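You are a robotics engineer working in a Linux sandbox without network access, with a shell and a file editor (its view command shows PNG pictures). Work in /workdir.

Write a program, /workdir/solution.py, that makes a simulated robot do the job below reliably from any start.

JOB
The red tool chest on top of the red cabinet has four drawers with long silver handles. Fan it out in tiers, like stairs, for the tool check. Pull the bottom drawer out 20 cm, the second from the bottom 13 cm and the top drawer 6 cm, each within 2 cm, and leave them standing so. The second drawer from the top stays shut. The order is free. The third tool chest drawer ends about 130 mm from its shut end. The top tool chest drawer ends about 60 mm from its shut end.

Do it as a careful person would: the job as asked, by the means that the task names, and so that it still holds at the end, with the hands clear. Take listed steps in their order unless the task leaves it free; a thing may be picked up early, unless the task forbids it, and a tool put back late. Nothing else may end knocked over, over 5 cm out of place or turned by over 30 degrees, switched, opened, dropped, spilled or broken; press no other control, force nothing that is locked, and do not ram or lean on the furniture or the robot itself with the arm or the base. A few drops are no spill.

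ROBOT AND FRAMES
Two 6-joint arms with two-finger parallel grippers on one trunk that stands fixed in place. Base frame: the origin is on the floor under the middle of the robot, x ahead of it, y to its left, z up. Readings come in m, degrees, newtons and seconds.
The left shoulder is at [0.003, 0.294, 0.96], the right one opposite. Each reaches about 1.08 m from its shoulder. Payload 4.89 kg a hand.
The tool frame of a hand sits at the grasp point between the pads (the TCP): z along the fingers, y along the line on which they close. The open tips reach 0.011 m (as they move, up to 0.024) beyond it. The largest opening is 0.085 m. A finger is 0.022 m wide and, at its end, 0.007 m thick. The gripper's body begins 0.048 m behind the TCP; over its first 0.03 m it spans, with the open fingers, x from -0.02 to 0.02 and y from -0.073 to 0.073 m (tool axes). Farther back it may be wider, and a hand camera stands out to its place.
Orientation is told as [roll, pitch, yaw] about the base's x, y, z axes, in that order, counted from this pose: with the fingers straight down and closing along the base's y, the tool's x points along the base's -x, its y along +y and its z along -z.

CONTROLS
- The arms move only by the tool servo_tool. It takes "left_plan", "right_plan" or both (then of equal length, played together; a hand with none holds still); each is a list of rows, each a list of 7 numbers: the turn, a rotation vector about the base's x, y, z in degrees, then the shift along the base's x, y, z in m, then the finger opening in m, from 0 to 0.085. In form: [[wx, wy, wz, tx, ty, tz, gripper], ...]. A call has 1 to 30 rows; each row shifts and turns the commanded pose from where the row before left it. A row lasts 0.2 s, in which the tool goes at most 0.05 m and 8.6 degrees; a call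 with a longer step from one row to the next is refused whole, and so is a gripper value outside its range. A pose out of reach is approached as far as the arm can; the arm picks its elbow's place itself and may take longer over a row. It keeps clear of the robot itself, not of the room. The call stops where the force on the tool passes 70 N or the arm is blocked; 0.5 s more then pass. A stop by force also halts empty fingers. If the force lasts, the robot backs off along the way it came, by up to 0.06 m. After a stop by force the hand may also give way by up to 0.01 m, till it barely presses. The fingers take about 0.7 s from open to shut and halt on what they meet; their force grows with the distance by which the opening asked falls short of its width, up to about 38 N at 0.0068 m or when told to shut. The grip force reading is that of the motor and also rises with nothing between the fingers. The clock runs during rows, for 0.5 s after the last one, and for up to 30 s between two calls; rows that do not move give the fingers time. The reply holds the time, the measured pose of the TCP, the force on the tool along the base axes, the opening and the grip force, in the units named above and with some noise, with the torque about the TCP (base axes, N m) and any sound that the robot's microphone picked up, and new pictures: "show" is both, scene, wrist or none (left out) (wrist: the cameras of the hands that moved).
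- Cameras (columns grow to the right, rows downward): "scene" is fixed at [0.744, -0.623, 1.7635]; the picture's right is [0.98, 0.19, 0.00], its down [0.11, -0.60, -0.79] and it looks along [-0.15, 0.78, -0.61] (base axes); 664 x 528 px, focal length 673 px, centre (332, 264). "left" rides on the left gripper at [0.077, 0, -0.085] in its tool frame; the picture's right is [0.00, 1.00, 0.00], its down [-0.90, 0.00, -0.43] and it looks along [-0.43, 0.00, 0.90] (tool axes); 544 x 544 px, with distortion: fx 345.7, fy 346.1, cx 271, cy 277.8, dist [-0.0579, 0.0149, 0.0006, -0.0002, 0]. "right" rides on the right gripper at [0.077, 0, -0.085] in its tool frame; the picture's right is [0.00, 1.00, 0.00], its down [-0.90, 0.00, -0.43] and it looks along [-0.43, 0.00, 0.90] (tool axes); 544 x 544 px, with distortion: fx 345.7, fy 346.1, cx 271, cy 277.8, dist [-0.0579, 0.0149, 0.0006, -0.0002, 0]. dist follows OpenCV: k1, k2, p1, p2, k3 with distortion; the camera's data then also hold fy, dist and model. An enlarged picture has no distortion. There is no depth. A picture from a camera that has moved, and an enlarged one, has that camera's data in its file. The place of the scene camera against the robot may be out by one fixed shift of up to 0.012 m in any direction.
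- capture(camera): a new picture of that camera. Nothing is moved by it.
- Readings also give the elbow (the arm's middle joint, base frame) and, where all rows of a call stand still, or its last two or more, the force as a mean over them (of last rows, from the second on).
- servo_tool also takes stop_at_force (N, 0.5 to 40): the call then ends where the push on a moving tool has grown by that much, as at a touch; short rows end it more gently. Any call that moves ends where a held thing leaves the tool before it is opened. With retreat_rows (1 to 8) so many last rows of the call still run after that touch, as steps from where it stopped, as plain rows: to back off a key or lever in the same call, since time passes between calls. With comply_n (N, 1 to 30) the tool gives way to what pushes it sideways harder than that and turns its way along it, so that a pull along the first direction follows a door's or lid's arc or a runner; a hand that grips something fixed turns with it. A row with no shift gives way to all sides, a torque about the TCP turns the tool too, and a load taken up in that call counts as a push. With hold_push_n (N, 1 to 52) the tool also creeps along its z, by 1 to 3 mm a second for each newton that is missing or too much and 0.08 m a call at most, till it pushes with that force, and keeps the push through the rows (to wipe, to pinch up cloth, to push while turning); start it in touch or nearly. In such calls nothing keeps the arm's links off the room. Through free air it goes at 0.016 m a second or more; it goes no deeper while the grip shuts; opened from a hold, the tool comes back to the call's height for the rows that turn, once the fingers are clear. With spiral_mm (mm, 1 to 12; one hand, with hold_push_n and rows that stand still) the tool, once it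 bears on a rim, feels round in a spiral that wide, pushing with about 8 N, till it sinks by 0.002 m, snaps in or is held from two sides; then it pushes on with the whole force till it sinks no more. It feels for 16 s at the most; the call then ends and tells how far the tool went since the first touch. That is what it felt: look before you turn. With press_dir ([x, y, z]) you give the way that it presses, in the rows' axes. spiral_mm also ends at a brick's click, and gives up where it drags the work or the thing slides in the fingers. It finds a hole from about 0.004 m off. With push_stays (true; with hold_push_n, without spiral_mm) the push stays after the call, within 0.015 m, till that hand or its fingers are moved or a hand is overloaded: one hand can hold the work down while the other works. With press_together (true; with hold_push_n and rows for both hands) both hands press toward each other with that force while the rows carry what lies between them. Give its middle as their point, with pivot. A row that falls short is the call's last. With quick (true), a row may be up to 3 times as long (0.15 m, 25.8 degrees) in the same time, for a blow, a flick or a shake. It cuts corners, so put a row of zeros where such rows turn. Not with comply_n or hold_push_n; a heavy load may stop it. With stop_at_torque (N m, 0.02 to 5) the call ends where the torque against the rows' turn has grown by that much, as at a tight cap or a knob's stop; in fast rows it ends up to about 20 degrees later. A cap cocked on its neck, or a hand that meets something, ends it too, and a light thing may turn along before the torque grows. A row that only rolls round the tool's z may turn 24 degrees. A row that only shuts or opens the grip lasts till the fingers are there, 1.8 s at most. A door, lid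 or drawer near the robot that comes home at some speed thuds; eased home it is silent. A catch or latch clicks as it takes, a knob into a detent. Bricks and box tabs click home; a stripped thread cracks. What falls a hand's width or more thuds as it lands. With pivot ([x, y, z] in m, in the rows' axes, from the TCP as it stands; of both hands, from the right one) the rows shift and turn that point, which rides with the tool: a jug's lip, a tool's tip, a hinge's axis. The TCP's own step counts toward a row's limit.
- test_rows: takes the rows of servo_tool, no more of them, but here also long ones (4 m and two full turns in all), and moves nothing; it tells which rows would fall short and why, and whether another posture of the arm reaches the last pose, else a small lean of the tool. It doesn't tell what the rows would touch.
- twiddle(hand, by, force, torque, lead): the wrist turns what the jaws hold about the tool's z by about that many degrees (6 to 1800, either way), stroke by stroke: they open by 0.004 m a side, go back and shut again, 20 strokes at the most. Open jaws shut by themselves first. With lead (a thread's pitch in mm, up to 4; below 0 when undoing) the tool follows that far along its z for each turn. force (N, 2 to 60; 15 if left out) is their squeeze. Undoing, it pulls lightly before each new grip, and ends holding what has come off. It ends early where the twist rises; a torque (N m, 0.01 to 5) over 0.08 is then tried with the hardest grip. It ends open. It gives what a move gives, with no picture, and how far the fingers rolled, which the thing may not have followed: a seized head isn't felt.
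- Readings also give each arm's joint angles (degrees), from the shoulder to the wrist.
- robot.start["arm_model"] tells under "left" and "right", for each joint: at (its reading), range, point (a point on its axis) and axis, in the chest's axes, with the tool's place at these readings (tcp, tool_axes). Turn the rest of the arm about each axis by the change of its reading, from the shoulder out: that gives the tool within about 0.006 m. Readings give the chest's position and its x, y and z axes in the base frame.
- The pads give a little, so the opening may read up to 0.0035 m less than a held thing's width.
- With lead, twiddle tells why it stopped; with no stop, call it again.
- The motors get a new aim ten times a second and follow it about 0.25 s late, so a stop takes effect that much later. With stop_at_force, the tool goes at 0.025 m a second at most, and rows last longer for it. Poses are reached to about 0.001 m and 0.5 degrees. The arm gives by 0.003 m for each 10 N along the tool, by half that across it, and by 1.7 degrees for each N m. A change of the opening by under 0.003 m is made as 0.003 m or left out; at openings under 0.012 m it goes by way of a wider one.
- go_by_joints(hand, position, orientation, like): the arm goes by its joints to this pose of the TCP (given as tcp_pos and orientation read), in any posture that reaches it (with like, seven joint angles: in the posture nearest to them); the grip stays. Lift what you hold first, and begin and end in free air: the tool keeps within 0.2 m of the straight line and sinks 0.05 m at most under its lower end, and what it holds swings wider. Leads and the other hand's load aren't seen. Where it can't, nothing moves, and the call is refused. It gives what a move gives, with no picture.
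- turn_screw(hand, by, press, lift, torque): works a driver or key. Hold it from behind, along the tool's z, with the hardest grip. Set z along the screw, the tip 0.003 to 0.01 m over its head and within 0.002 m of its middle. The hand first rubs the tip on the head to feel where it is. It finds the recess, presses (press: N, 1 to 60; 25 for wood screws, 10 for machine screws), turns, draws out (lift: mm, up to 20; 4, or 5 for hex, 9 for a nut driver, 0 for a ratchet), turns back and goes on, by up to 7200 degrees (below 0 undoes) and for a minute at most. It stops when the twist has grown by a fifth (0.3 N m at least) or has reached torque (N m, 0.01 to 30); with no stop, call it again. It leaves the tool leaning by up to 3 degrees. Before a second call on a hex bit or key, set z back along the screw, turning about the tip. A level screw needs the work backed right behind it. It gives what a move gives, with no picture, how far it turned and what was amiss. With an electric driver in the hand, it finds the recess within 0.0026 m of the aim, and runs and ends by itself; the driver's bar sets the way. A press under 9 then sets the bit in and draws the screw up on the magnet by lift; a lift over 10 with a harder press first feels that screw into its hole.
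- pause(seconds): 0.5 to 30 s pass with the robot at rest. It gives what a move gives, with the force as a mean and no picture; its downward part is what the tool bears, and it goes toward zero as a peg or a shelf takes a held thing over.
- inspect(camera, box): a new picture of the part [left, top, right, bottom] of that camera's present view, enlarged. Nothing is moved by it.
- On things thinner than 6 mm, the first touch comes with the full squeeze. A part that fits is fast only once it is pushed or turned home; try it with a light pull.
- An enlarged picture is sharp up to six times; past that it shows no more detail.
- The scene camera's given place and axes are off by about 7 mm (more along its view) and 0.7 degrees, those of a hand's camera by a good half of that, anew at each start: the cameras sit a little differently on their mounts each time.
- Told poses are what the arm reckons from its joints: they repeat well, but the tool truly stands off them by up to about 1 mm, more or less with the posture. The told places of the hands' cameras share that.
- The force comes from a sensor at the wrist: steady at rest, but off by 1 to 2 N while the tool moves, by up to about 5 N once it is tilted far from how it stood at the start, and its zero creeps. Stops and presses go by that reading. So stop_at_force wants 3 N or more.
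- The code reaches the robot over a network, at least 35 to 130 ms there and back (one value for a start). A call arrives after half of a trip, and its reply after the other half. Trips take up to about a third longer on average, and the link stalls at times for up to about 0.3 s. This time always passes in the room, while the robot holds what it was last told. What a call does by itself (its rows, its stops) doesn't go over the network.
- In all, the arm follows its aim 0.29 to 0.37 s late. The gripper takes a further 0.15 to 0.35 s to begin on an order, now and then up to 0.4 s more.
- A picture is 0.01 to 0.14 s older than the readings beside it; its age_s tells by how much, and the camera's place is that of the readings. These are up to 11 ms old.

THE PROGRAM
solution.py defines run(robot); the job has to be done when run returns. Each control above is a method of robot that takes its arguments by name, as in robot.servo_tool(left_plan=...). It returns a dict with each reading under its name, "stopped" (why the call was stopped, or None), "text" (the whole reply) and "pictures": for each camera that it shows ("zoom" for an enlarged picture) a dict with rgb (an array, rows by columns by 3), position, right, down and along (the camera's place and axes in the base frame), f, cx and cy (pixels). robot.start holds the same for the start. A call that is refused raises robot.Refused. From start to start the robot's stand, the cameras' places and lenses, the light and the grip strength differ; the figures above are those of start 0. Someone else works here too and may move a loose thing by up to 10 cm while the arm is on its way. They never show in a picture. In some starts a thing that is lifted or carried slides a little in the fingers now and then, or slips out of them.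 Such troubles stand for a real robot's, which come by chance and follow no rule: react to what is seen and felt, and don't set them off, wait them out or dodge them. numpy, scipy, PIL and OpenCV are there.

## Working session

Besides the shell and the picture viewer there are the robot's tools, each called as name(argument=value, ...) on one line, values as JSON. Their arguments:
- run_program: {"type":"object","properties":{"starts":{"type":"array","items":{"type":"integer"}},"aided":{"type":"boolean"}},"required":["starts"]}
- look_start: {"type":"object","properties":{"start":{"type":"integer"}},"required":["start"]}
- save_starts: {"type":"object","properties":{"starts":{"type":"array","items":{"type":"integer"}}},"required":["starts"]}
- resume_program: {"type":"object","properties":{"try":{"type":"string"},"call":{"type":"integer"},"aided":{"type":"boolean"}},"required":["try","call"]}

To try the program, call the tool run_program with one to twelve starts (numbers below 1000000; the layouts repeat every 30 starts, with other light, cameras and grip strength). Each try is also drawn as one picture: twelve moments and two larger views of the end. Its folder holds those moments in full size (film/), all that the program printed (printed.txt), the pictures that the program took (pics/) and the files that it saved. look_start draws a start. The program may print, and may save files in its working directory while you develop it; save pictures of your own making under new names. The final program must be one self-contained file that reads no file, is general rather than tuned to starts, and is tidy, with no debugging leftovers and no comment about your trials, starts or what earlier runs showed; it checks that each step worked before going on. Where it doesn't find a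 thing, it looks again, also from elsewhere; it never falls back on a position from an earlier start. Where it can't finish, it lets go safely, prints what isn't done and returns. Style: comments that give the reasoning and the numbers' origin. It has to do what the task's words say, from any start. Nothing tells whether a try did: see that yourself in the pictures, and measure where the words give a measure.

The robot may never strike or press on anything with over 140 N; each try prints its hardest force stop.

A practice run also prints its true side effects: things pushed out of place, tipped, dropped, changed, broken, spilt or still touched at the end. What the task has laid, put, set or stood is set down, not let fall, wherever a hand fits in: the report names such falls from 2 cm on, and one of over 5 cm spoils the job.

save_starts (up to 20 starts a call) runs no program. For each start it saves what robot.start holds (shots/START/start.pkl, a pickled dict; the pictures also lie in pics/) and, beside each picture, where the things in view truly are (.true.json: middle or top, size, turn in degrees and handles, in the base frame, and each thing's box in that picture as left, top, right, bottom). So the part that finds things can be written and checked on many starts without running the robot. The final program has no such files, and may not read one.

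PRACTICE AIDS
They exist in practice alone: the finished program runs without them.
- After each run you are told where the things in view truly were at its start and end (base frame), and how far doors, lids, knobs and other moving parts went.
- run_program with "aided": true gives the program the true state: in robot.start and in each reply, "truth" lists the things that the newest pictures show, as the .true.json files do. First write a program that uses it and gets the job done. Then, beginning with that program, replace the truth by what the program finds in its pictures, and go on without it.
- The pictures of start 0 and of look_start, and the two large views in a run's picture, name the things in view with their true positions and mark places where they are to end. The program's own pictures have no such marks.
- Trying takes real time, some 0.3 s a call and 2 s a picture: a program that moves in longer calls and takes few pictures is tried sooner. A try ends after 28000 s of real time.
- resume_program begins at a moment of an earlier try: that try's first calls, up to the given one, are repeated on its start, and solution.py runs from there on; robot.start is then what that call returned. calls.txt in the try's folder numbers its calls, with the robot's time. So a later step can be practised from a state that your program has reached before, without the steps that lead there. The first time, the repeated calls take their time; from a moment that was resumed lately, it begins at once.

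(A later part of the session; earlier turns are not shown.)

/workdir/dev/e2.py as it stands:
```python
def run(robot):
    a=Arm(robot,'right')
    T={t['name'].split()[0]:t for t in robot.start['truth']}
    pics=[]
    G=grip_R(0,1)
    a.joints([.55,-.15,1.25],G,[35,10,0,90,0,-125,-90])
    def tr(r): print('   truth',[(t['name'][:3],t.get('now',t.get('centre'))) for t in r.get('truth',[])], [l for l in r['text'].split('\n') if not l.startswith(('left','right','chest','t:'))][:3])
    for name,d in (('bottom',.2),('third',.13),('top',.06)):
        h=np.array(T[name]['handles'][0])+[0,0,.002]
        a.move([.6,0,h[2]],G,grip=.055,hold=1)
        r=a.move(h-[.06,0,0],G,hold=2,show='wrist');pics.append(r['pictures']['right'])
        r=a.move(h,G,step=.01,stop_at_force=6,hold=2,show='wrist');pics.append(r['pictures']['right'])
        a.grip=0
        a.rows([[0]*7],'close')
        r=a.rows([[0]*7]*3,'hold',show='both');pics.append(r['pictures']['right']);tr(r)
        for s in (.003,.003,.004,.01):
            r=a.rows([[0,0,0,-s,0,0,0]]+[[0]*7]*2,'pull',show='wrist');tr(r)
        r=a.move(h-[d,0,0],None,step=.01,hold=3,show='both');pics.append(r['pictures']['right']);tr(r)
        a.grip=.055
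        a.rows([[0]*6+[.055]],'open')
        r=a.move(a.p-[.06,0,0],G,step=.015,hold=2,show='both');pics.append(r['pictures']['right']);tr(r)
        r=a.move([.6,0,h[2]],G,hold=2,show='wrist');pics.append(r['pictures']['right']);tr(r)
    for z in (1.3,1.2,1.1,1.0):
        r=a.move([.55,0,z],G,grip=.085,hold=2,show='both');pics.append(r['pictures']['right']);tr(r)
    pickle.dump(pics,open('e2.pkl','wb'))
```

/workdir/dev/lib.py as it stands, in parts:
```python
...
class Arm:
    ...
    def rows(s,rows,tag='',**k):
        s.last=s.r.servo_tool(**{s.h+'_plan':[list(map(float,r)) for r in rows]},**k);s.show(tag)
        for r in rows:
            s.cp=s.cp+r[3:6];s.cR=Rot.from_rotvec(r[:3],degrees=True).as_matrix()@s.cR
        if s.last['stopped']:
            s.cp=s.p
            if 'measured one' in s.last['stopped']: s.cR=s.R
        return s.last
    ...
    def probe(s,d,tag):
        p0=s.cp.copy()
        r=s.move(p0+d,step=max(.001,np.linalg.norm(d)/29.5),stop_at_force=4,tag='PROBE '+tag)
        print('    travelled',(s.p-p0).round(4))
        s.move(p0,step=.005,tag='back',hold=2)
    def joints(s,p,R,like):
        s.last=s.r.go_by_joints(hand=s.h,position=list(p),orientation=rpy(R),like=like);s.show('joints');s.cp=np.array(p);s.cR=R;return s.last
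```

View /workdir/pics/e3.png

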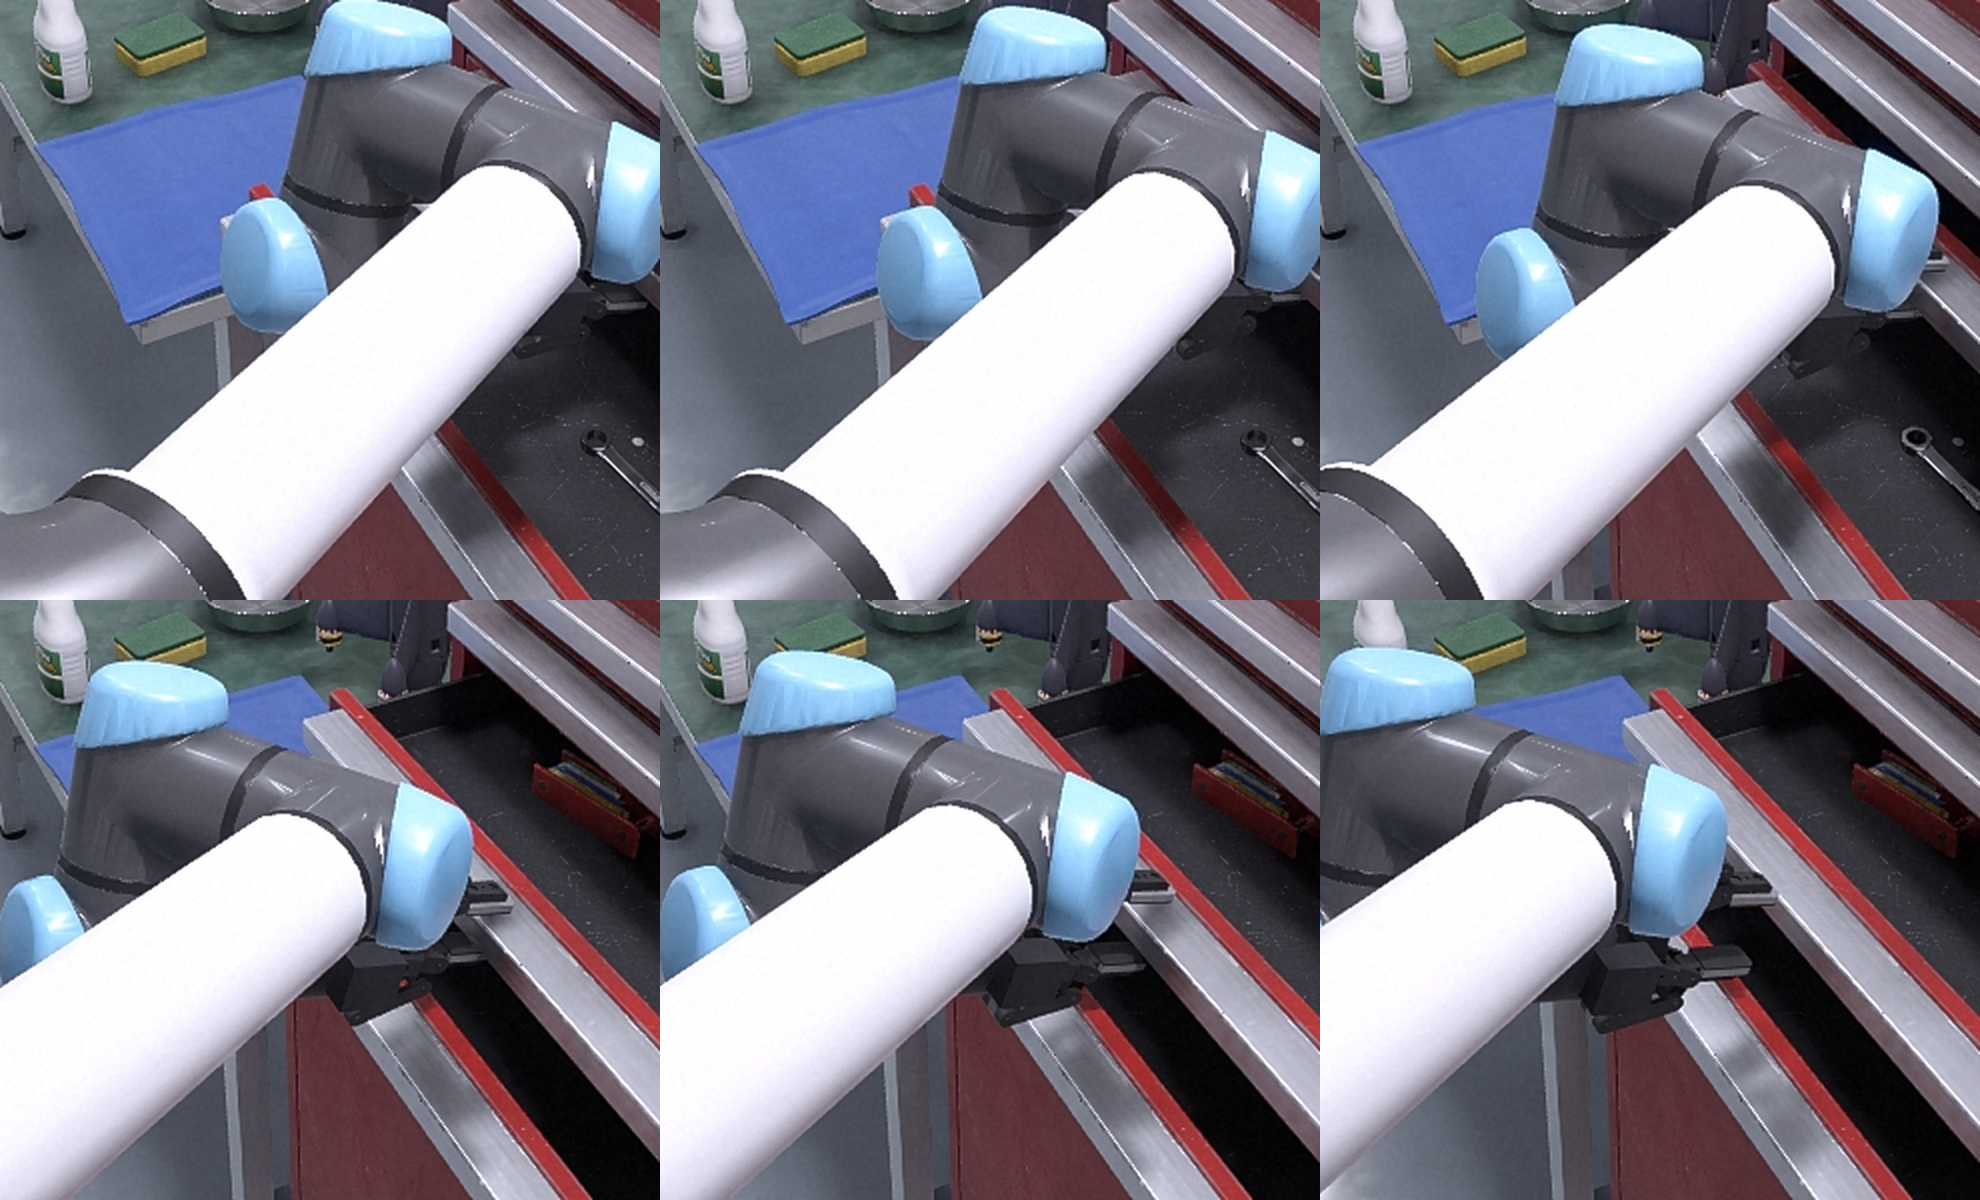

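```bash
cd /workdir; cat > dev/main.py <<'EOF'
"""Fan out the drawers of the red tool chest like stairs.

The right hand does the work. It finds the four silver handles with its own
camera, checks the camera against one of them by touch, and then pinches each
handle from above and below and draws it out. The bottom drawer goes first,
since an open drawer covers the handle under it. Every drawer is measured with
the camera once the hand has let go, and is set again if it is off.

A handle is an L-shaped strip: a level plate that stands out of the drawer's
face, with a lip turned down along its front. Lengths are in m.
"""
import cv2
import numpy as np
from scipy import ndimage
from scipy.spatial.transform import Rotation

# The job, from the bottom drawer up.
NAMES = ("bottom", "third", "second", "top")
GOALS = (0.20, 0.13, 0.0, 0.06)
STAYS_SHUT = 2
TOLERANCE = 0.02
GOOD_ENOUGH = 0.01      # half the tolerance; the rest covers the camera's error
TRIES = 4

# The chest's build, as measured with the camera and the fingers.
LIP_HEIGHT = 0.025
PLATE_DEPTH = 0.034     # from the lip's front to the drawer's face
TRAVEL = 0.215          # of a drawer, from shut to its stop

# The gripper, from the robot's description.
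WIDE_OPEN = 0.085
TIP_REACH = 0.024       # of the nearly shut fingertips beyond the TCP
CAMERA_LEAN = np.degrees(np.arctan2(0.43, 0.90))    # off the fingers' direction
FINGERS_DOWN = np.diag([-1.0, 1.0, -1.0])           # tool axes at orientation 0

# With the TCP this far out from the shut lips, the hand can go up and down past
# any drawer: full travel, the fingertips and 4 cm to spare.
LANE = TRAVEL + TIP_REACH + 0.04
# The fingertips go two thirds of the way in over the plate: a deep hold that
# still leaves 1 cm to the drawer's face.
BITE = PLATE_DEPTH * 2 / 3
# The gaps between handles are 45 mm. This opening passes a lip with 1 cm or more
# on each side, and the fingers' backs stay off the neighbouring handles.
ENTRY_OPENING = 0.05
# The knuckles stand 66 mm off the tool's axis, but the front of the drawer below
# is only 54 mm under a lip's middle. Tilted down this far (degrees), they pass
# over it with about 15 mm to spare.
TILT = 18.0

# Forces in N. The sensor is off by up to 2 N in motion, a drawer's catch takes
# about 10 N and its runners 3 N; what needs three times that is stuck or locked.
TOUCH_FORCE = 4.0
BUMP_FORCE = 8.0
PULL_FORCE = 30.0

UP = np.array([0.0, 0.0, 1.0])


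class Trouble(Exception):
    """A step did not work."""


def heading_axes(heading):
    """Columns: ahead, left and up, for a heading in degrees from the base's x."""
    return Rotation.from_euler("z", heading, degrees=True).as_matrix()


def tool_axes(heading, tilt=0.0):
    """Fingers along the heading and tilted down, closing up and down, camera at the left."""
    along = np.array([np.cos(np.radians(tilt)), 0.0, -np.sin(np.radians(tilt))])
    left = np.array([0.0, 1.0, 0.0])
    return heading_axes(heading) @ np.column_stack([left, np.cross(along, left), along])


class Hand:
    """One arm. Rows count from the commanded pose, so that pose is tracked here."""

    def __init__(self, robot, side):
        self.robot, self.side = robot, side
        self.reply = robot.start
        self.opening = WIDE_OPEN
        self.aim, self.aim_axes = self.position, self.axes

    @property
    def position(self):
        return np.array(self.reply[f"{self.side}_tcp_pos"])

    @property
    def axes(self):
        angles = self.reply[f"{self.side}_orientation"]
        return Rotation.from_euler("xyz", angles, degrees=True).as_matrix() @ FINGERS_DOWN

    @property
    def width(self):
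        return self.reply[f"{self.side}_width"]

    def _servo(self, rows, **options):
        plan = [[*map(float, row), self.opening] for row in rows]
        self.reply = self.robot.servo_tool(**{f"{self.side}_plan": plan}, **options)
        return not self.reply["stopped"]

    def move(self, position, axes=None, step=0.03, stop_at=None):
        """Go in a straight line, `step` a row. False if something stopped the hand."""
        axes = self.aim_axes if axes is None else axes
        shift = position - self.aim
        turn = Rotation.from_matrix(axes @ self.aim_axes.T).as_rotvec(degrees=True)
        count = int(np.ceil(max(np.linalg.norm(shift) / step, np.linalg.norm(turn) / 6, 1)))
        rows = [np.r_[turn, shift] / count] * count
        options = {"stop_at_force": stop_at} if stop_at else {}
        for first in range(0, count, 30):
            if not self._servo(rows[first:first + 30], **options):
                self.aim = self.position
                if turn.any() or "measured one" in self.reply["stopped"]:
                    self.aim_axes = self.axes
                return False
        self.aim, self.aim_axes = np.array(position), axes
        return True

    def travel(self, position, axes=None):
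        """A move through free air, which has to arrive."""
        for _ in range(2):
            if not self.move(position, axes):
                raise Trouble(f"the {self.side} arm was stopped ({self.reply['stopped']})")
            if np.linalg.norm(self.position - position) < 0.003:
                return
            self.aim = self.position
        raise Trouble(f"the {self.side} arm can't reach {np.round(position, 2)}")

    def feel(self, shift):
        """Creep at 5 mm/s till something is touched, and return the TCP's place there."""
        begin = self.aim
        touched = not self.move(begin + shift, step=0.001, stop_at=TOUCH_FORCE)
        place = self.position
        self.move(begin, step=0.005)
        return place if touched else None

    def grip(self, opening):
        """Set the fingers; a row that only moves them lasts till they are there."""
        self.opening = opening
        self._servo([np.zeros(6)])

    def picture(self):
        """A picture at rest; it lags the readings, so the arm settles first."""
        self._servo([np.zeros(6)] * 2, show="wrist")
        return self.reply["pictures"][self.side]

    def go_wrist_up(self, position, axes):
        """Change to the posture with the wrist above the tool. True if that worked.

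        Levelled from the start posture, the wrist would hang 10 cm under the
        tool and run into an open drawer. The joint angles given here pick the
        arm's other solution, with the middle wrist joint on its negative side.
        """
        angles = Rotation.from_matrix(axes @ FINGERS_DOWN).as_euler("xyz", degrees=True)
        try:
            self.reply = self.robot.go_by_joints(
                hand=self.side, position=list(map(float, position)),
                orientation=angles.tolist(), like=[30, 0, 0, 105, 10, -100, -90])
        except self.robot.Refused:
            return False
        self.aim, self.aim_axes = self.position, self.axes
        return not self.reply["stopped"] and self.reply[f"{self.side}_joint angles"][5] < 0


# ---------------------------------------------------------------- seeing the lips

# Pictures are redrawn as a level camera would see them. A column is a step to the
# left and a row a step up, per unit of distance ahead, a bit finer than a pixel.
GRID = 1 / 400
LEFTWARD = np.arange(0.75, -0.75, -GRID)
UPWARD = np.arange(0.7, -0.7, -GRID)


def level_view(picture, heading):
    """The picture redrawn upright and undistorted, looking along the heading."""
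    left, up = np.meshgrid(LEFTWARD, UPWARD)
    rays = np.stack([np.ones_like(left), left, up], -1) @ heading_axes(heading).T
    depth = np.maximum(rays @ picture["along"], 0.05)
    x, y = rays @ picture["right"] / depth, rays @ picture["down"] / depth
    k1, k2, p1, p2, k3 = picture.get("dist", np.zeros(5))
    r2 = x * x + y * y
    radial = 1 + r2 * (k1 + r2 * (k2 + r2 * k3))
    column = picture["f"] * (x * radial + 2 * p1 * x * y + p2 * (r2 + 2 * x * x))
    row = picture.get("fy", picture["f"]) * (y * radial + 2 * p2 * x * y + p1 * (r2 + 2 * y * y))
    return cv2.remap(np.asarray(picture["rgb"], np.float32),
                     (column + picture["cx"]).astype(np.float32),
                     (row + picture["cy"]).astype(np.float32), cv2.INTER_LINEAR)


class Edge:
    """A lip's lower edge in a level view: the line up = slope + skew * left."""

    def __init__(self, eye, left, up):
        self.eye = eye
        keep = np.ones(len(left), bool)
        for limit in (6, 3, 1.5):       # in rows; sheds points on fingers and glints
            self.skew, self.slope = np.polyfit(left[keep], up[keep], 1)
            miss = np.abs(up - self.slope - self.skew * left)
            keep = miss <= max(limit * GRID, np.median(miss))
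        self.straight = np.mean(miss < 1.5 * GRID) > 0.6
        self.span = left[keep].min(), left[keep].max()


def lip_edges(picture, heading):
    """The lower edges of all long silver stripes on red, from the bottom up.

    The lower edge is the one to measure: the upper one runs into the plate,
    which is silver too.
    """
    view = cv2.blur(level_view(picture, heading), (7, 3))     # against grain
    red, green = view[..., 0], view[..., 1]
    # Green and blue over red: under 0.5 on the paint, about 1 on the metal. A
    # ratio holds in any light, and the gap is wider than a camera's colour cast.
    ratio = (green + view[..., 2]) / (2 * red + 1)
    silver, paint = (ratio > 0.62) & (green > 35), (ratio <= 0.62) & (red > 15)

    # A lip is 8 rows high from 1.2 m and a handle 130 rows from the nearest view.
    # The wall above the chest is grey on red as well, but has no upper border.
    marks = np.zeros(silver.shape, bool)
    for column in range(silver.shape[1]):
        change = np.diff(silver[:, column].astype(int), prepend=0, append=0)
        for top, end in zip(np.flatnonzero(change > 0), np.flatnonzero(change < 0)):
            if (8 <= end - top <= 130 and top > 4 and end + 8 < len(UPWARD)
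                    and red[top - 4, column] > 0 and paint[end + 1:end + 7, column].all()):
                marks[end, column] = True

    # The edge lies where the green falls fastest: the centroid of that fall.
    fall = np.maximum(-np.gradient(green, axis=0), 0) ** 2
    window = np.arange(-6, 5)
    labels, count = ndimage.label(ndimage.binary_dilation(marks, np.ones((5, 41))))
    eye = picture["position"] @ heading_axes(heading)
    edges = []
    for label in range(1, count + 1):
        rows, columns = np.nonzero(marks & (labels == label))
        if len(rows) < 120:             # 17 degrees: more than a fingertip covers
            continue
        weight = fall[rows[:, None] + window, columns[:, None]] + 1e-6
        rows = rows + weight @ window / weight.sum(1)
        edge = Edge(eye, LEFTWARD[columns], UPWARD[0] - rows * GRID)
        if edge.straight:
            edges.append(edge)
    return sorted(edges, key=lambda edge: edge.slope)


def triangulate(low, high, left):
    """Where a lip seen from two heights is, at a sideways place: (ahead, height).

    An edge and its camera span a plane; the two planes meet in the lip.
    """
    rows = [[edge.slope, -1.0] for edge in (low, high)]
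    sides = [edge.slope * edge.eye[0] - edge.eye[2] - edge.skew * (left - edge.eye[1])
             for edge in (low, high)]
    return np.linalg.solve(rows, sides)


def fit_chest(low_edges, high_edges, heading):
    """The chest from its four lips as seen from two heights, or None."""
    if not len(low_edges) == len(high_edges) == len(NAMES):
        return None
    pairs = list(zip(low_edges, high_edges))
    ends, turns = [], []
    for low, high in pairs:
        eye = low.eye
        ahead, beside = (triangulate(low, high, eye[1] + left)[0] for left in (0.0, 1.0))
        turn = beside - ahead           # gain in distance per metre to the left
        turns.append(turn)
        ends += [[edge.eye[1] + left * (ahead - edge.eye[0]) / (1 - turn * left)
                  for left in edge.span] for edge in (low, high)]
    # Fingers and glints only ever shorten a stripe, so the long ones count.
    ends = np.array(ends)
    middle = (np.percentile(ends[:, 0], 25) + np.percentile(ends[:, 1], 75)) / 2
    ahead, heights = np.transpose([triangulate(low, high, middle) for low, high in pairs])
    # The handles are evenly spaced, with room for a finger between them.
    gaps = np.diff(heights)
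    if np.ptp(gaps) > 0.008 or not 2 * LIP_HEIGHT < gaps.mean() < 4 * LIP_HEIGHT:
        return None
    origin = heading_axes(heading) @ [ahead[STAYS_SHUT], middle, 0.0]
    return Chest(origin, heading - np.degrees(np.arctan(np.median(turns))), heights)


# ---------------------------------------------------------------- the chest

class Chest:
    """Where the chest is. Its origin is on the floor under the middle of the shut lips."""

    def __init__(self, origin, heading, heights):
        self.origin, self.heading = origin, heading
        self.inward = heading_axes(heading)[:, 0]
        self.seen_heights = heights     # of the lips' lower edges, by the camera
        self.seen_shut = origin @ self.inward
        self.heights = heights          # the same, once corrected by touch
        self.out = [0.0] * len(heights)

    def point(self, out, height):
        return self.origin - out * self.inward + height * UP

    def how_far_out(self, position):
        return (self.origin - position) @ self.inward


def find_chest(hand):
    """Look at the chest from two heights; from other places if that shows nothing."""
    # Each view: the TCP's x and y, its two heights, and the camera's heading. The
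    # first looks straight ahead from shoulder height and a bit over it, with the
    # hand no more than 15 cm ahead of where it rests.
    views = [(0.50, -0.03, 1.18, 1.02, 0), (0.46, -0.08, 1.08, 1.22, 0),
             (0.50, -0.15, 1.18, 1.02, -20), (0.50, 0.02, 1.02, 1.18, 20),
             (0.48, -0.03, 1.35, 1.22, 0)]
    wrist_up = False
    for x, y, *heights, heading in views:
        axes = tool_axes(heading + CAMERA_LEAN)
        wrist_up = wrist_up or hand.go_wrist_up([x, y, heights[0]], axes)
        if not wrist_up:
            continue
        edges = {}
        for height in heights:
            hand.travel(np.array([x, y, height]), axes)
            edges[height] = lip_edges(hand.picture(), heading)
        chest = fit_chest(edges[min(heights)], edges[max(heights)], heading)
        if chest:
            return chest
    raise Trouble("the chest's four handles were not found" if wrist_up
                  else "the arm can't turn its wrist up")


def see_lip(hand, chest, drawer):
    """How far along the chest's heading the camera sees a drawer's lip."""
    height = chest.seen_heights[drawer]
    left = (chest.origin @ heading_axes(chest.heading))[1]
    # From 3 cm under and over the edge, no other drawer hides it and no other lip
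    # can pass for it. A glint moves with the eye, so further tries step sideways.
    for aside, rise in ((0.0, 0.03), (-0.06, 0.025), (0.05, 0.035)):
        views = []
        for level in (height - rise, height + rise):
            place = chest.point(LANE, level) + heading_axes(chest.heading)[:, 1] * aside
            hand.travel(place, tool_axes(chest.heading))
            views.append(lip_edges(hand.picture(), chest.heading))
        for low in views[0]:
            for high in views[1]:
                if low.slope <= high.slope:
                    continue
                ahead, found = triangulate(low, high, left)
                if abs(found - height) < 0.008 and -0.02 < chest.seen_shut - ahead < TRAVEL + 0.02:
                    return ahead
    raise Trouble(f"the {NAMES[drawer]} drawer's handle was not found")


def measure(hand, chest, drawer):
    """How far a drawer stands out. As a difference, it is free of the camera's offset."""
    chest.out[drawer] = chest.seen_shut - see_lip(hand, chest, drawer)
    return chest.out[drawer]


def touch_up(hand, chest, drawer):
    """Correct the chest's place by feeling the front and the top of a shut handle.

    The camera sits some 4 mm and 0.4 degrees off its told place, which would use
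    up most of the room that the tilted fingers have. The feeling covers 2 cm
    either way for the front and the fingers' whole play for the top.
    """
    middle = chest.heights[drawer] + LIP_HEIGHT / 2
    hand.travel(chest.point(LANE, middle), tool_axes(chest.heading))
    hand.grip(0.0)
    hand.travel(chest.point(TIP_REACH + 0.02, middle))
    front = hand.feel(0.04 * chest.inward)
    if front is None:
        raise Trouble("no handle was felt where the camera saw one")
    chest.origin = chest.origin + (TIP_REACH - chest.how_far_out(front)) * chest.inward

    hand.grip(ENTRY_OPENING)
    top = None
    if hand.move(chest.point(TIP_REACH - BITE, middle), step=0.004, stop_at=BUMP_FORCE):
        top = hand.feel(-(ENTRY_OPENING - LIP_HEIGHT) * UP)
    if top is None:
        raise Trouble("the handle's top was not felt where the camera saw it")
    lower_edge = top[2] + ENTRY_OPENING / 2 - LIP_HEIGHT
    chest.heights = chest.heights + lower_edge - chest.heights[drawer]
    withdraw(hand, chest)


def grip_pose(chest, drawer, out, tilt):
    """The TCP's place and axes that hold a handle between the plate and the lip's edge."""
    axes = tool_axes(chest.heading, tilt)
    upper_tip = chest.point(out - BITE, chest.heights[drawer] + LIP_HEIGHT)
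    lower_edge = chest.point(out, chest.heights[drawer])
    width = (upper_tip - lower_edge) @ axes[:, 1]
    return upper_tip - TIP_REACH * axes[:, 2] - width / 2 * axes[:, 1], axes, width


def on_lane(chest, position, axes):
    """Where the line through a place, along the fingers, crosses the lane."""
    along = axes[:, 2]
    return position - along * (LANE - chest.how_far_out(position)) / (along @ chest.inward)


def withdraw(hand, chest):
    """Let go and back out along the fingers to the lane, the first 4 cm by feel."""
    if chest.how_far_out(hand.aim) > LANE - 0.005:
        return
    if hand.opening != ENTRY_OPENING:
        hand.grip(ENTRY_OPENING)
    if not hand.move(hand.aim - 0.04 * hand.aim_axes[:, 2], step=0.005, stop_at=BUMP_FORCE):
        raise Trouble("the fingers caught on something as they backed out")
    hand.travel(on_lane(chest, hand.aim, hand.aim_axes))


def slide(hand, chest, drawer, goal):
    """Take a handle where it was last seen, move it to the goal and let go."""
    # A drawer within the camera's error of shut is held there by its catch.
    out = chest.out[drawer] if chest.out[drawer] > 0.005 else 0.0
    over_open_drawer = drawer > 0 and chest.out[drawer - 1] > min(out, goal) + GOOD_ENOUGH
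    hold, axes, width = grip_pose(chest, drawer, out, TILT if over_open_drawer else 0.0)

    hand.travel(on_lane(chest, hold, axes), axes)
    hand.grip(ENTRY_OPENING)
    hand.travel(hold - 0.045 * axes[:, 2])
    if hand.move(hold, step=0.004, stop_at=BUMP_FORCE):
        hand.grip(0.0)
        # The pads' give takes up to 3.5 mm off the reading.
        if abs(hand.width - width) < 0.008:
            hand.move(hold - (goal - out) * chest.inward, step=0.005, stop_at=PULL_FORCE)
    withdraw(hand, chest)


def set_drawer(hand, chest, drawer, goal):
    """Bring a drawer to its goal, going by what the camera sees with the hand off it."""
    for tries in range(TRIES + 1):
        out = measure(hand, chest, drawer)
        if abs(out - goal) <= GOOD_ENOUGH:
            return
        if tries == TRIES:
            break
        # A drawer that stands out over this handle is in the hand's way.
        nearest = max(min(out, goal), 0.0)
        for upper in range(len(NAMES) - 1, drawer, -1):
            if chest.out[upper] > nearest + 2 * GOOD_ENOUGH:
                set_drawer(hand, chest, upper, nearest)
        slide(hand, chest, drawer, goal)
    if abs(out - goal) > TOLERANCE:
        raise Trouble(f"the {NAMES[drawer]} drawer doesn't go to {goal * 100:.0f} cm")


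def fan_out(hand, chest):
    """Set the drawers from the bottom up, then check that all of them still stand so."""
    chest.seen_shut = see_lip(hand, chest, STAYS_SHUT)
    touch_up(hand, chest, 0)
    for _ in range(2):
        for drawer, goal in enumerate(GOALS):
            set_drawer(hand, chest, drawer, goal)
        for drawer in reversed(range(len(GOALS))):
            measure(hand, chest, drawer)
        if np.abs(np.subtract(chest.out, GOALS)).max() <= 1.5 * GOOD_ENOUGH:
            return


def report(chest):
    for drawer, (name, goal) in enumerate(zip(NAMES, GOALS)):
        if chest is None:
            print(f"{name} drawer: not found, left as it was")
            continue
        out = chest.out[drawer]
        verdict = "done" if abs(out - goal) <= TOLERANCE else "NOT DONE"
        print(f"{name} drawer: last seen {out * 100:.1f} cm out, wanted {goal * 100:.0f}: {verdict}")


def run(robot):
    hand, idle = Hand(robot, "right"), Hand(robot, "left")
    chest = None
    try:
        # The working wrist swings through where the other hand rests.
        idle.travel(idle.aim + [-0.05, 0.25, 0.0])
        chest = find_chest(hand)
        fan_out(hand, chest)
    except (Trouble, robot.Refused) as trouble:
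        print(f"Not finished: {trouble}.")
    if chest:
        try:
            withdraw(hand, chest)
            hand.travel(chest.point(LANE + 0.03, chest.heights[-1]), tool_axes(chest.heading))
        except (Trouble, robot.Refused) as trouble:
            print(f"The hand has let go, but is not clear of the chest: {trouble}.")
    report(chest)
EOF
cat > dev/t1.py <<'EOF'
import pickle,sys,time,numpy as np,cv2
import main as M
P=pickle.load(open('../runs/003_start0/e1.pkl','rb'))+pickle.load(open('../runs/005_start24/e2.pkl','rb'))[-4:]
out=[]
for p in P:
    t=time.time();E=M.lip_edges(p,0);print(round(time.time()-t,2),p['position'],[(round(e.slope,3),round(e.skew,4),np.round(e.span,2).tolist()) for e in E])
    v=M.level_view(p,0).astype(np.uint8).copy()
    for e in E:
        pts=[(int((M.LEFTWARD[0]-l)/M.GRID),int(round((M.UPWARD[0]-e.slope-e.skew*l)/M.GRID))) for l in e.span];cv2.line(v,*pts,(0,255,0))
    out.append(v)
cv2.imwrite('../pics/t1.png',cv2.resize(np.vstack([np.hstack(out[i:i+4]) for i in (0,4,8)])[...,::-1],None,fx=.75,fy=.75,interpolation=cv2.INTER_AREA))
c=M.fit_chest(M.lip_edges(P[1],0),M.lip_edges(P[0],0),0);print(vars(c))
EOF
cd dev; python3 t1.py
```

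```text
0.12 [ 0.4644 -0.0737  1.251 ] [(np.float64(-0.588), np.float64(-0.005), [-0.39, 0.26]), (np.float64(-0.433), np.float64(-0.0036), [-0.39, 0.26]), (np.float64(-0.278), np.float64(-0.0021), [-0.39, 0.25]), (np.float64(-0.123), np.float64(-0.0001), [-0.39, 0.25])]
0.09 [0.4642 0.0766 1.0991] [(np.float64(-0.251), np.float64(-0.0021), [-0.72, 0.26]), (np.float64(-0.096), np.float64(-0.0009), [-0.72, 0.26]), (np.float64(0.215), np.float64(0.0018), [-0.15, 0.22])]
0.09 [0.6344 0.076  1.1003] [(np.float64(-0.407), np.float64(-0.0028), [-0.75, 0.26]), (np.float64(-0.158), np.float64(-0.0008), [-0.7, 0.25]), (np.float64(0.341), np.float64(0.0005), [-0.18, 0.25])]
0.08 [0.6346 0.0762 1.2997] [(np.float64(-0.623), np.float64(-0.0048), [-0.75, 0.26]), (np.float64(-0.373), np.float64(-0.0027), [-0.75, 0.25]), (np.float64(-0.127), np.float64(0.0007), [-0.75, 0.26])]
0.09 [0.7344 0.0774 1.2027] [(np.float64(-0.429), np.float64(-0.0032), [-0.73, 0.26]), (np.float64(-0.041), np.float64(0.0022), [-0.56, 0.25])]
0.1 [ 0.7344 -0.123   1.1405] [(np.float64(-0.473), np.float64(-0.0036), [-0.7, 0.26]), (np.float64(-0.085), np.float64(0.0001), [-0.71, 0.25]), (np.float64(0.306), np.float64(0.0054), [-0.7, 0.25])]
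0.09 [ 0.7348 -0.0231  1.039 ] [(np.float64(-0.296), np.float64(-0.0015), [-0.75, 0.26]), (np.float64(0.094), np.float64(0.0053), [-0.48, 0.25]), (np.float64(0.485), np.float64(0.0066), [-0.73, 0.23])]
0.09 [ 0.5136 -0.0235  1.0997] [(np.float64(-0.285), np.float64(-0.002), [-0.56, 0.25]), (np.float64(-0.11), np.float64(-0.0005), [-0.56, 0.25])]
0.09 [0.4666 0.0775 1.3   ] [(np.float64(-0.508), np.float64(-0.0085), [-0.75, 0.27]), (np.float64(-0.372), np.float64(-0.0079), [-0.75, 0.26]), (np.float64(-0.113), np.float64(-0.0051), [-0.66, 0.26])]
0.09 [0.4668 0.0767 1.2004] [(np.float64(-0.423), np.float64(-0.0083), [-0.75, 0.26]), (np.float64(-0.223), np.float64(-0.007), [-0.75, 0.26]), (np.float64(-0.029), np.float64(-0.0059), [-0.75, 0.25])]
0.09 [0.4669 0.0787 1.0995] [(np.float64(-0.504), np.float64(-0.0089), [-0.75, 0.26]), (np.float64(-0.134), np.float64(-0.0068), [-0.75, 0.25]), (np.float64(0.067), np.float64(-0.0055), [-0.39, 0.25]), (np.float64(0.322), np.float64(-0.0053), [-0.14, 0.26])]
0.09 [0.467  0.0764 1.0004] [(np.float64(-0.078), np.float64(-0.0068), [-0.75, 0.26]), (np.float64(0.352), np.float64(-0.0038), [-0.3, 0.26])]Traceback (most recent call last):
  File "/workdir/dev/t1.py", line 12, in <module>
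    c=M.fit_chest(M.lip_edges(P[1],0),M.lip_edges(P[0],0),0);print(vars(c))
                                                                   ~~~~^^^
TypeError: vars() argument must have __dict__ attribute
```

View /workdir/pics/t1.png

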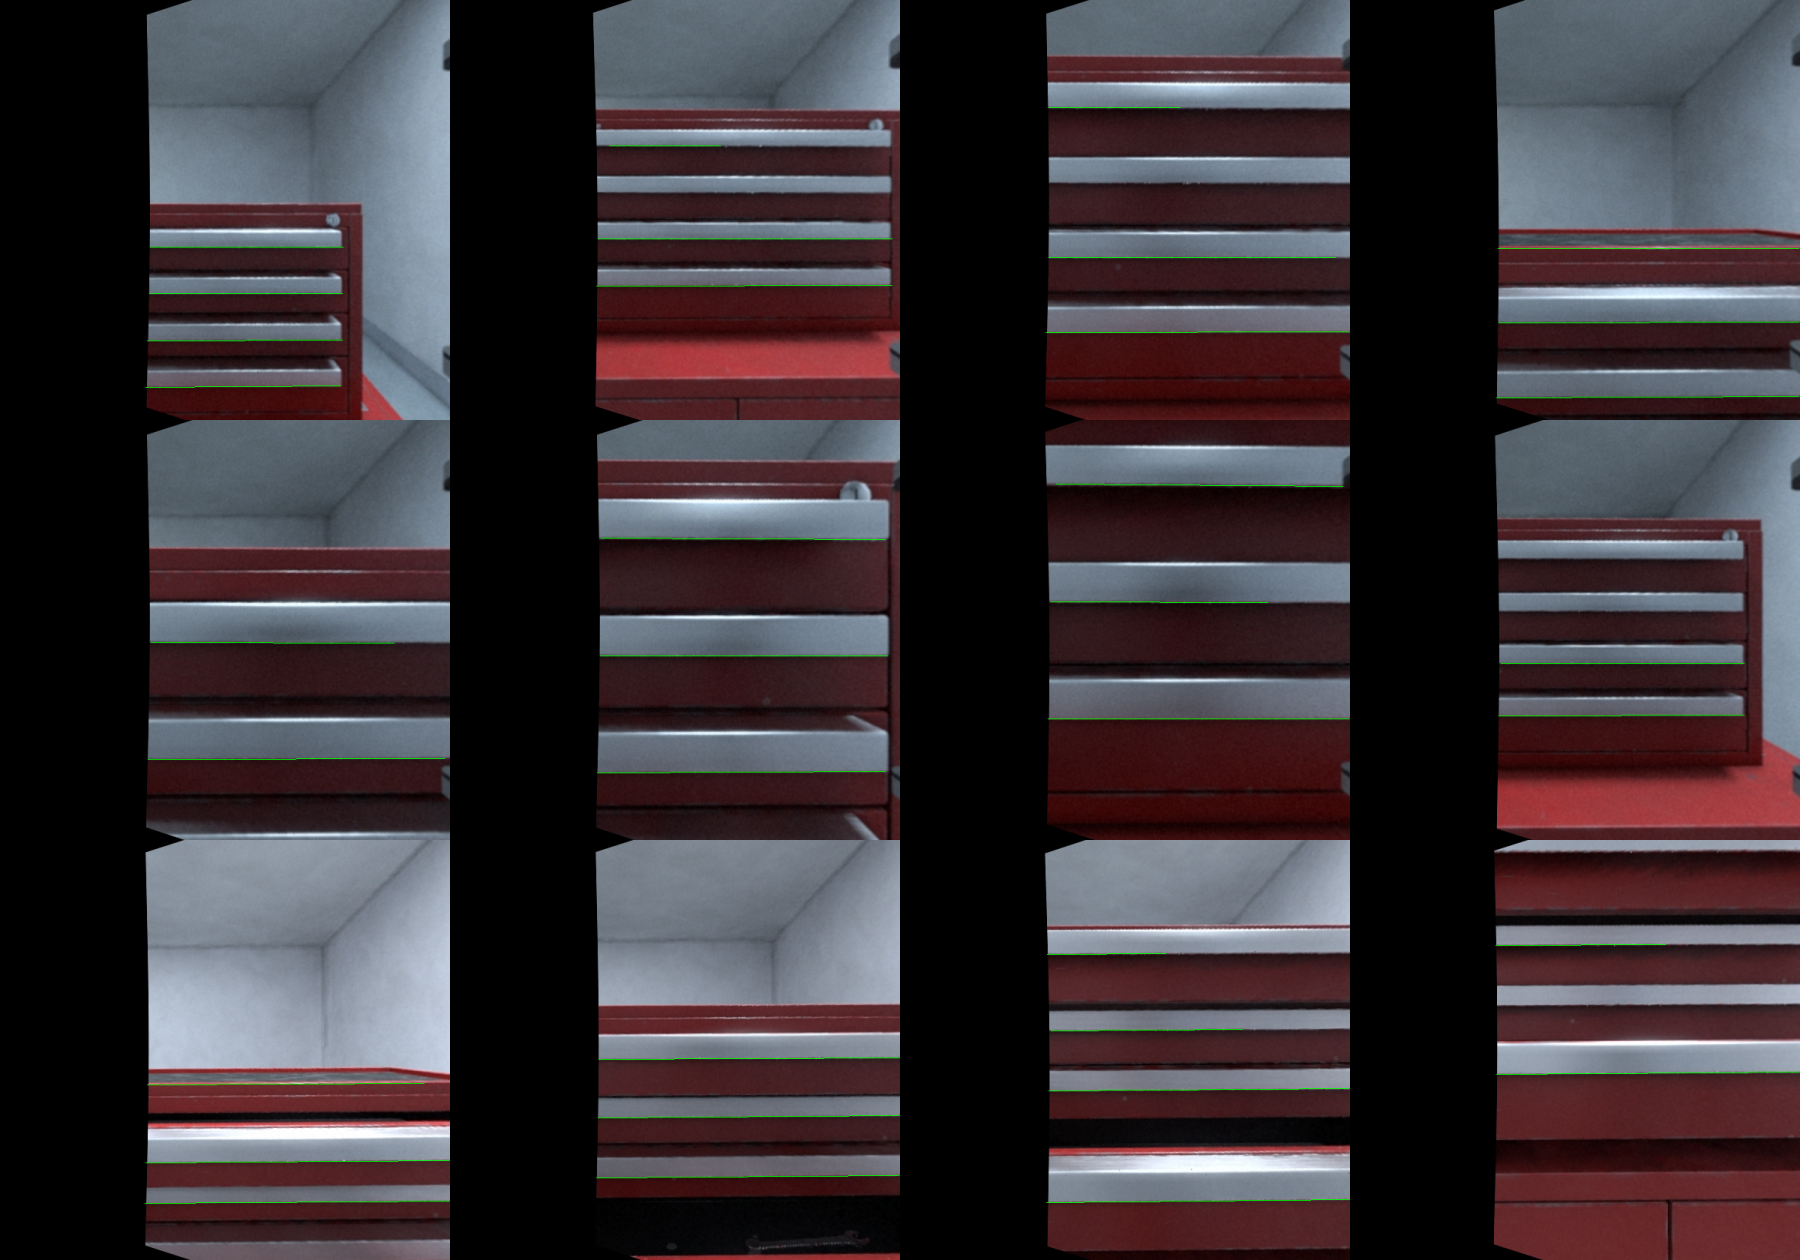

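```bash
cd /workdir/dev; cat > t2.py <<'EOF'
import pickle,numpy as np,cv2
import main as M
P=pickle.load(open('../runs/003_start0/e1.pkl','rb'))
v=cv2.blur(M.level_view(P[1],0),(7,3))
for r in range(180,275,1): print(r,v[r,300].round(),v[r,450].round())
EOF
python3 t2.py | awk 'NR>=8 && NR<=35 || NR>=70'
cat > e4.py <<'EOF'

import pickle
def run(robot):
    hand, idle = Hand(robot, "right"), Hand(robot, "left")
    T={t['name'].split()[0]:t for t in robot.start['truth']}
    X=T['bottom']['handles'][0][0]-.002
    idle.travel(idle.aim + [-0.05, 0.25, 0.0])
    axes=tool_axes(CAMERA_LEAN)
    print(hand.go_wrist_up([.5,-.03,1.18],axes),hand.reply['right_joint angles'],hand.reply['t'])
    D={'X':X,'survey':[],'lip':[]}
    for z in (1.18,1.02):
        hand.travel(np.array([.5,-.03,z]),axes);D['survey'].append(hand.picture())
    chest=Chest(np.array([X,0,0]),0.,.984+.0697*np.arange(4))
    now={}
    def pair(i):
        ps=[]
        for dz in (-.03,.03):
            hand.travel(chest.point(LANE,chest.heights[i]+dz),tool_axes(0));ps.append(hand.picture())
            now.update({t['name'].split()[0]:t.get('now') for t in hand.reply['truth']})
        D['lip'].append((i,now[NAMES[i]],ps))
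    pair(2);pair(0)
    slide(hand,chest,0,.2);chest.out[0]=.2
    pair(0);pair(1)
    slide(hand,chest,1,.13);chest.out[1]=.13
    pair(1);pair(3)
    slide(hand,chest,3,.06)
    pair(3);pair(2)
    print(now)
    pickle.dump(D,open('e4.pkl','wb'))
EOF
cat main.py e4.py > ../solution.py
```

```text
187 [115. 129. 144.] [121. 136. 152.]
188 [111. 125. 140.] [119. 133. 148.]
189 [109. 123. 137.] [118. 132. 147.]
190 [109. 121. 136.] [118. 132. 146.]
191 [108. 119. 133.] [118. 130. 145.]
192 [102. 110. 123.] [114. 124. 138.]
193 [ 87.  89. 101.] [101. 108. 120.]
194 [65. 61. 69.] [80. 84. 94.]
195 [46. 35. 41.] [58. 57. 65.]
196 [36. 21. 25.] [42. 36. 42.]
197 [35. 18. 20.] [35. 26. 30.]
198 [36. 18. 20.] [36. 23. 28.]
199 [38. 18. 21.] [40. 24. 29.]
200 [40. 19. 23.] [43. 25. 30.]
201 [42. 21. 25.] [45. 25. 29.]
202 [44. 22. 26.] [47. 26. 29.]
203 [46. 24. 27.] [48. 26. 29.]
204 [47. 24. 27.] [50. 27. 31.]
205 [49. 25. 27.] [50. 28. 32.]
206 [51. 25. 28.] [49. 27. 32.]
207 [52. 25. 29.] [49. 27. 32.]
208 [52. 26. 30.] [50. 28. 32.]
209 [53. 27. 30.] [51. 29. 33.]
210 [54. 28. 31.] [52. 29. 33.]
211 [55. 27. 32.] [53. 29. 33.]
212 [55. 27. 32.] [55. 30. 34.]
213 [56. 27. 32.] [55. 31. 34.]
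214 [56. 28. 33.] [55. 30. 34.]
249 [114. 128. 142.] [118. 132. 148.]
250 [111. 125. 139.] [116. 130. 145.]
251 [108. 122. 136.] [114. 128. 144.]
252 [107. 120. 134.] [114. 127. 143.]
253 [107. 119. 132.] [113. 126. 141.]
254 [105. 114. 126.] [110. 121. 135.]
255 [ 95.  99. 110.] [ 98. 106. 118.]
256 [77. 75. 84.] [78. 81. 91.]
257 [56. 48. 55.] [56. 54. 61.]
258 [43. 30. 35.] [43. 35. 40.]
259 [40. 23. 27.] [39. 26. 30.]
260 [43. 25. 27.] [40. 25. 28.]
261 [45. 26. 28.] [43. 26. 29.]
262 [46. 25. 28.] [46. 27. 30.]
263 [47. 25. 28.] [48. 28. 31.]
264 [49. 26. 30.] [49. 28. 32.]
265 [50. 27. 31.] [51. 28. 33.]
266 [52. 28. 31.] [52. 28. 33.]
267 [52. 28. 31.] [53. 28. 33.]
268 [53. 27. 31.] [53. 28. 33.]
269 [54. 28. 31.] [54. 28. 32.]
270 [55. 29. 32.] [55. 29. 32.]
271 [55. 29. 32.] [57. 30. 33.]
272 [55. 28. 31.] [58. 31. 35.]
273 [56. 27. 32.] [57. 31. 35.]
274 [57. 28. 32.] [56. 30. 34.]
```

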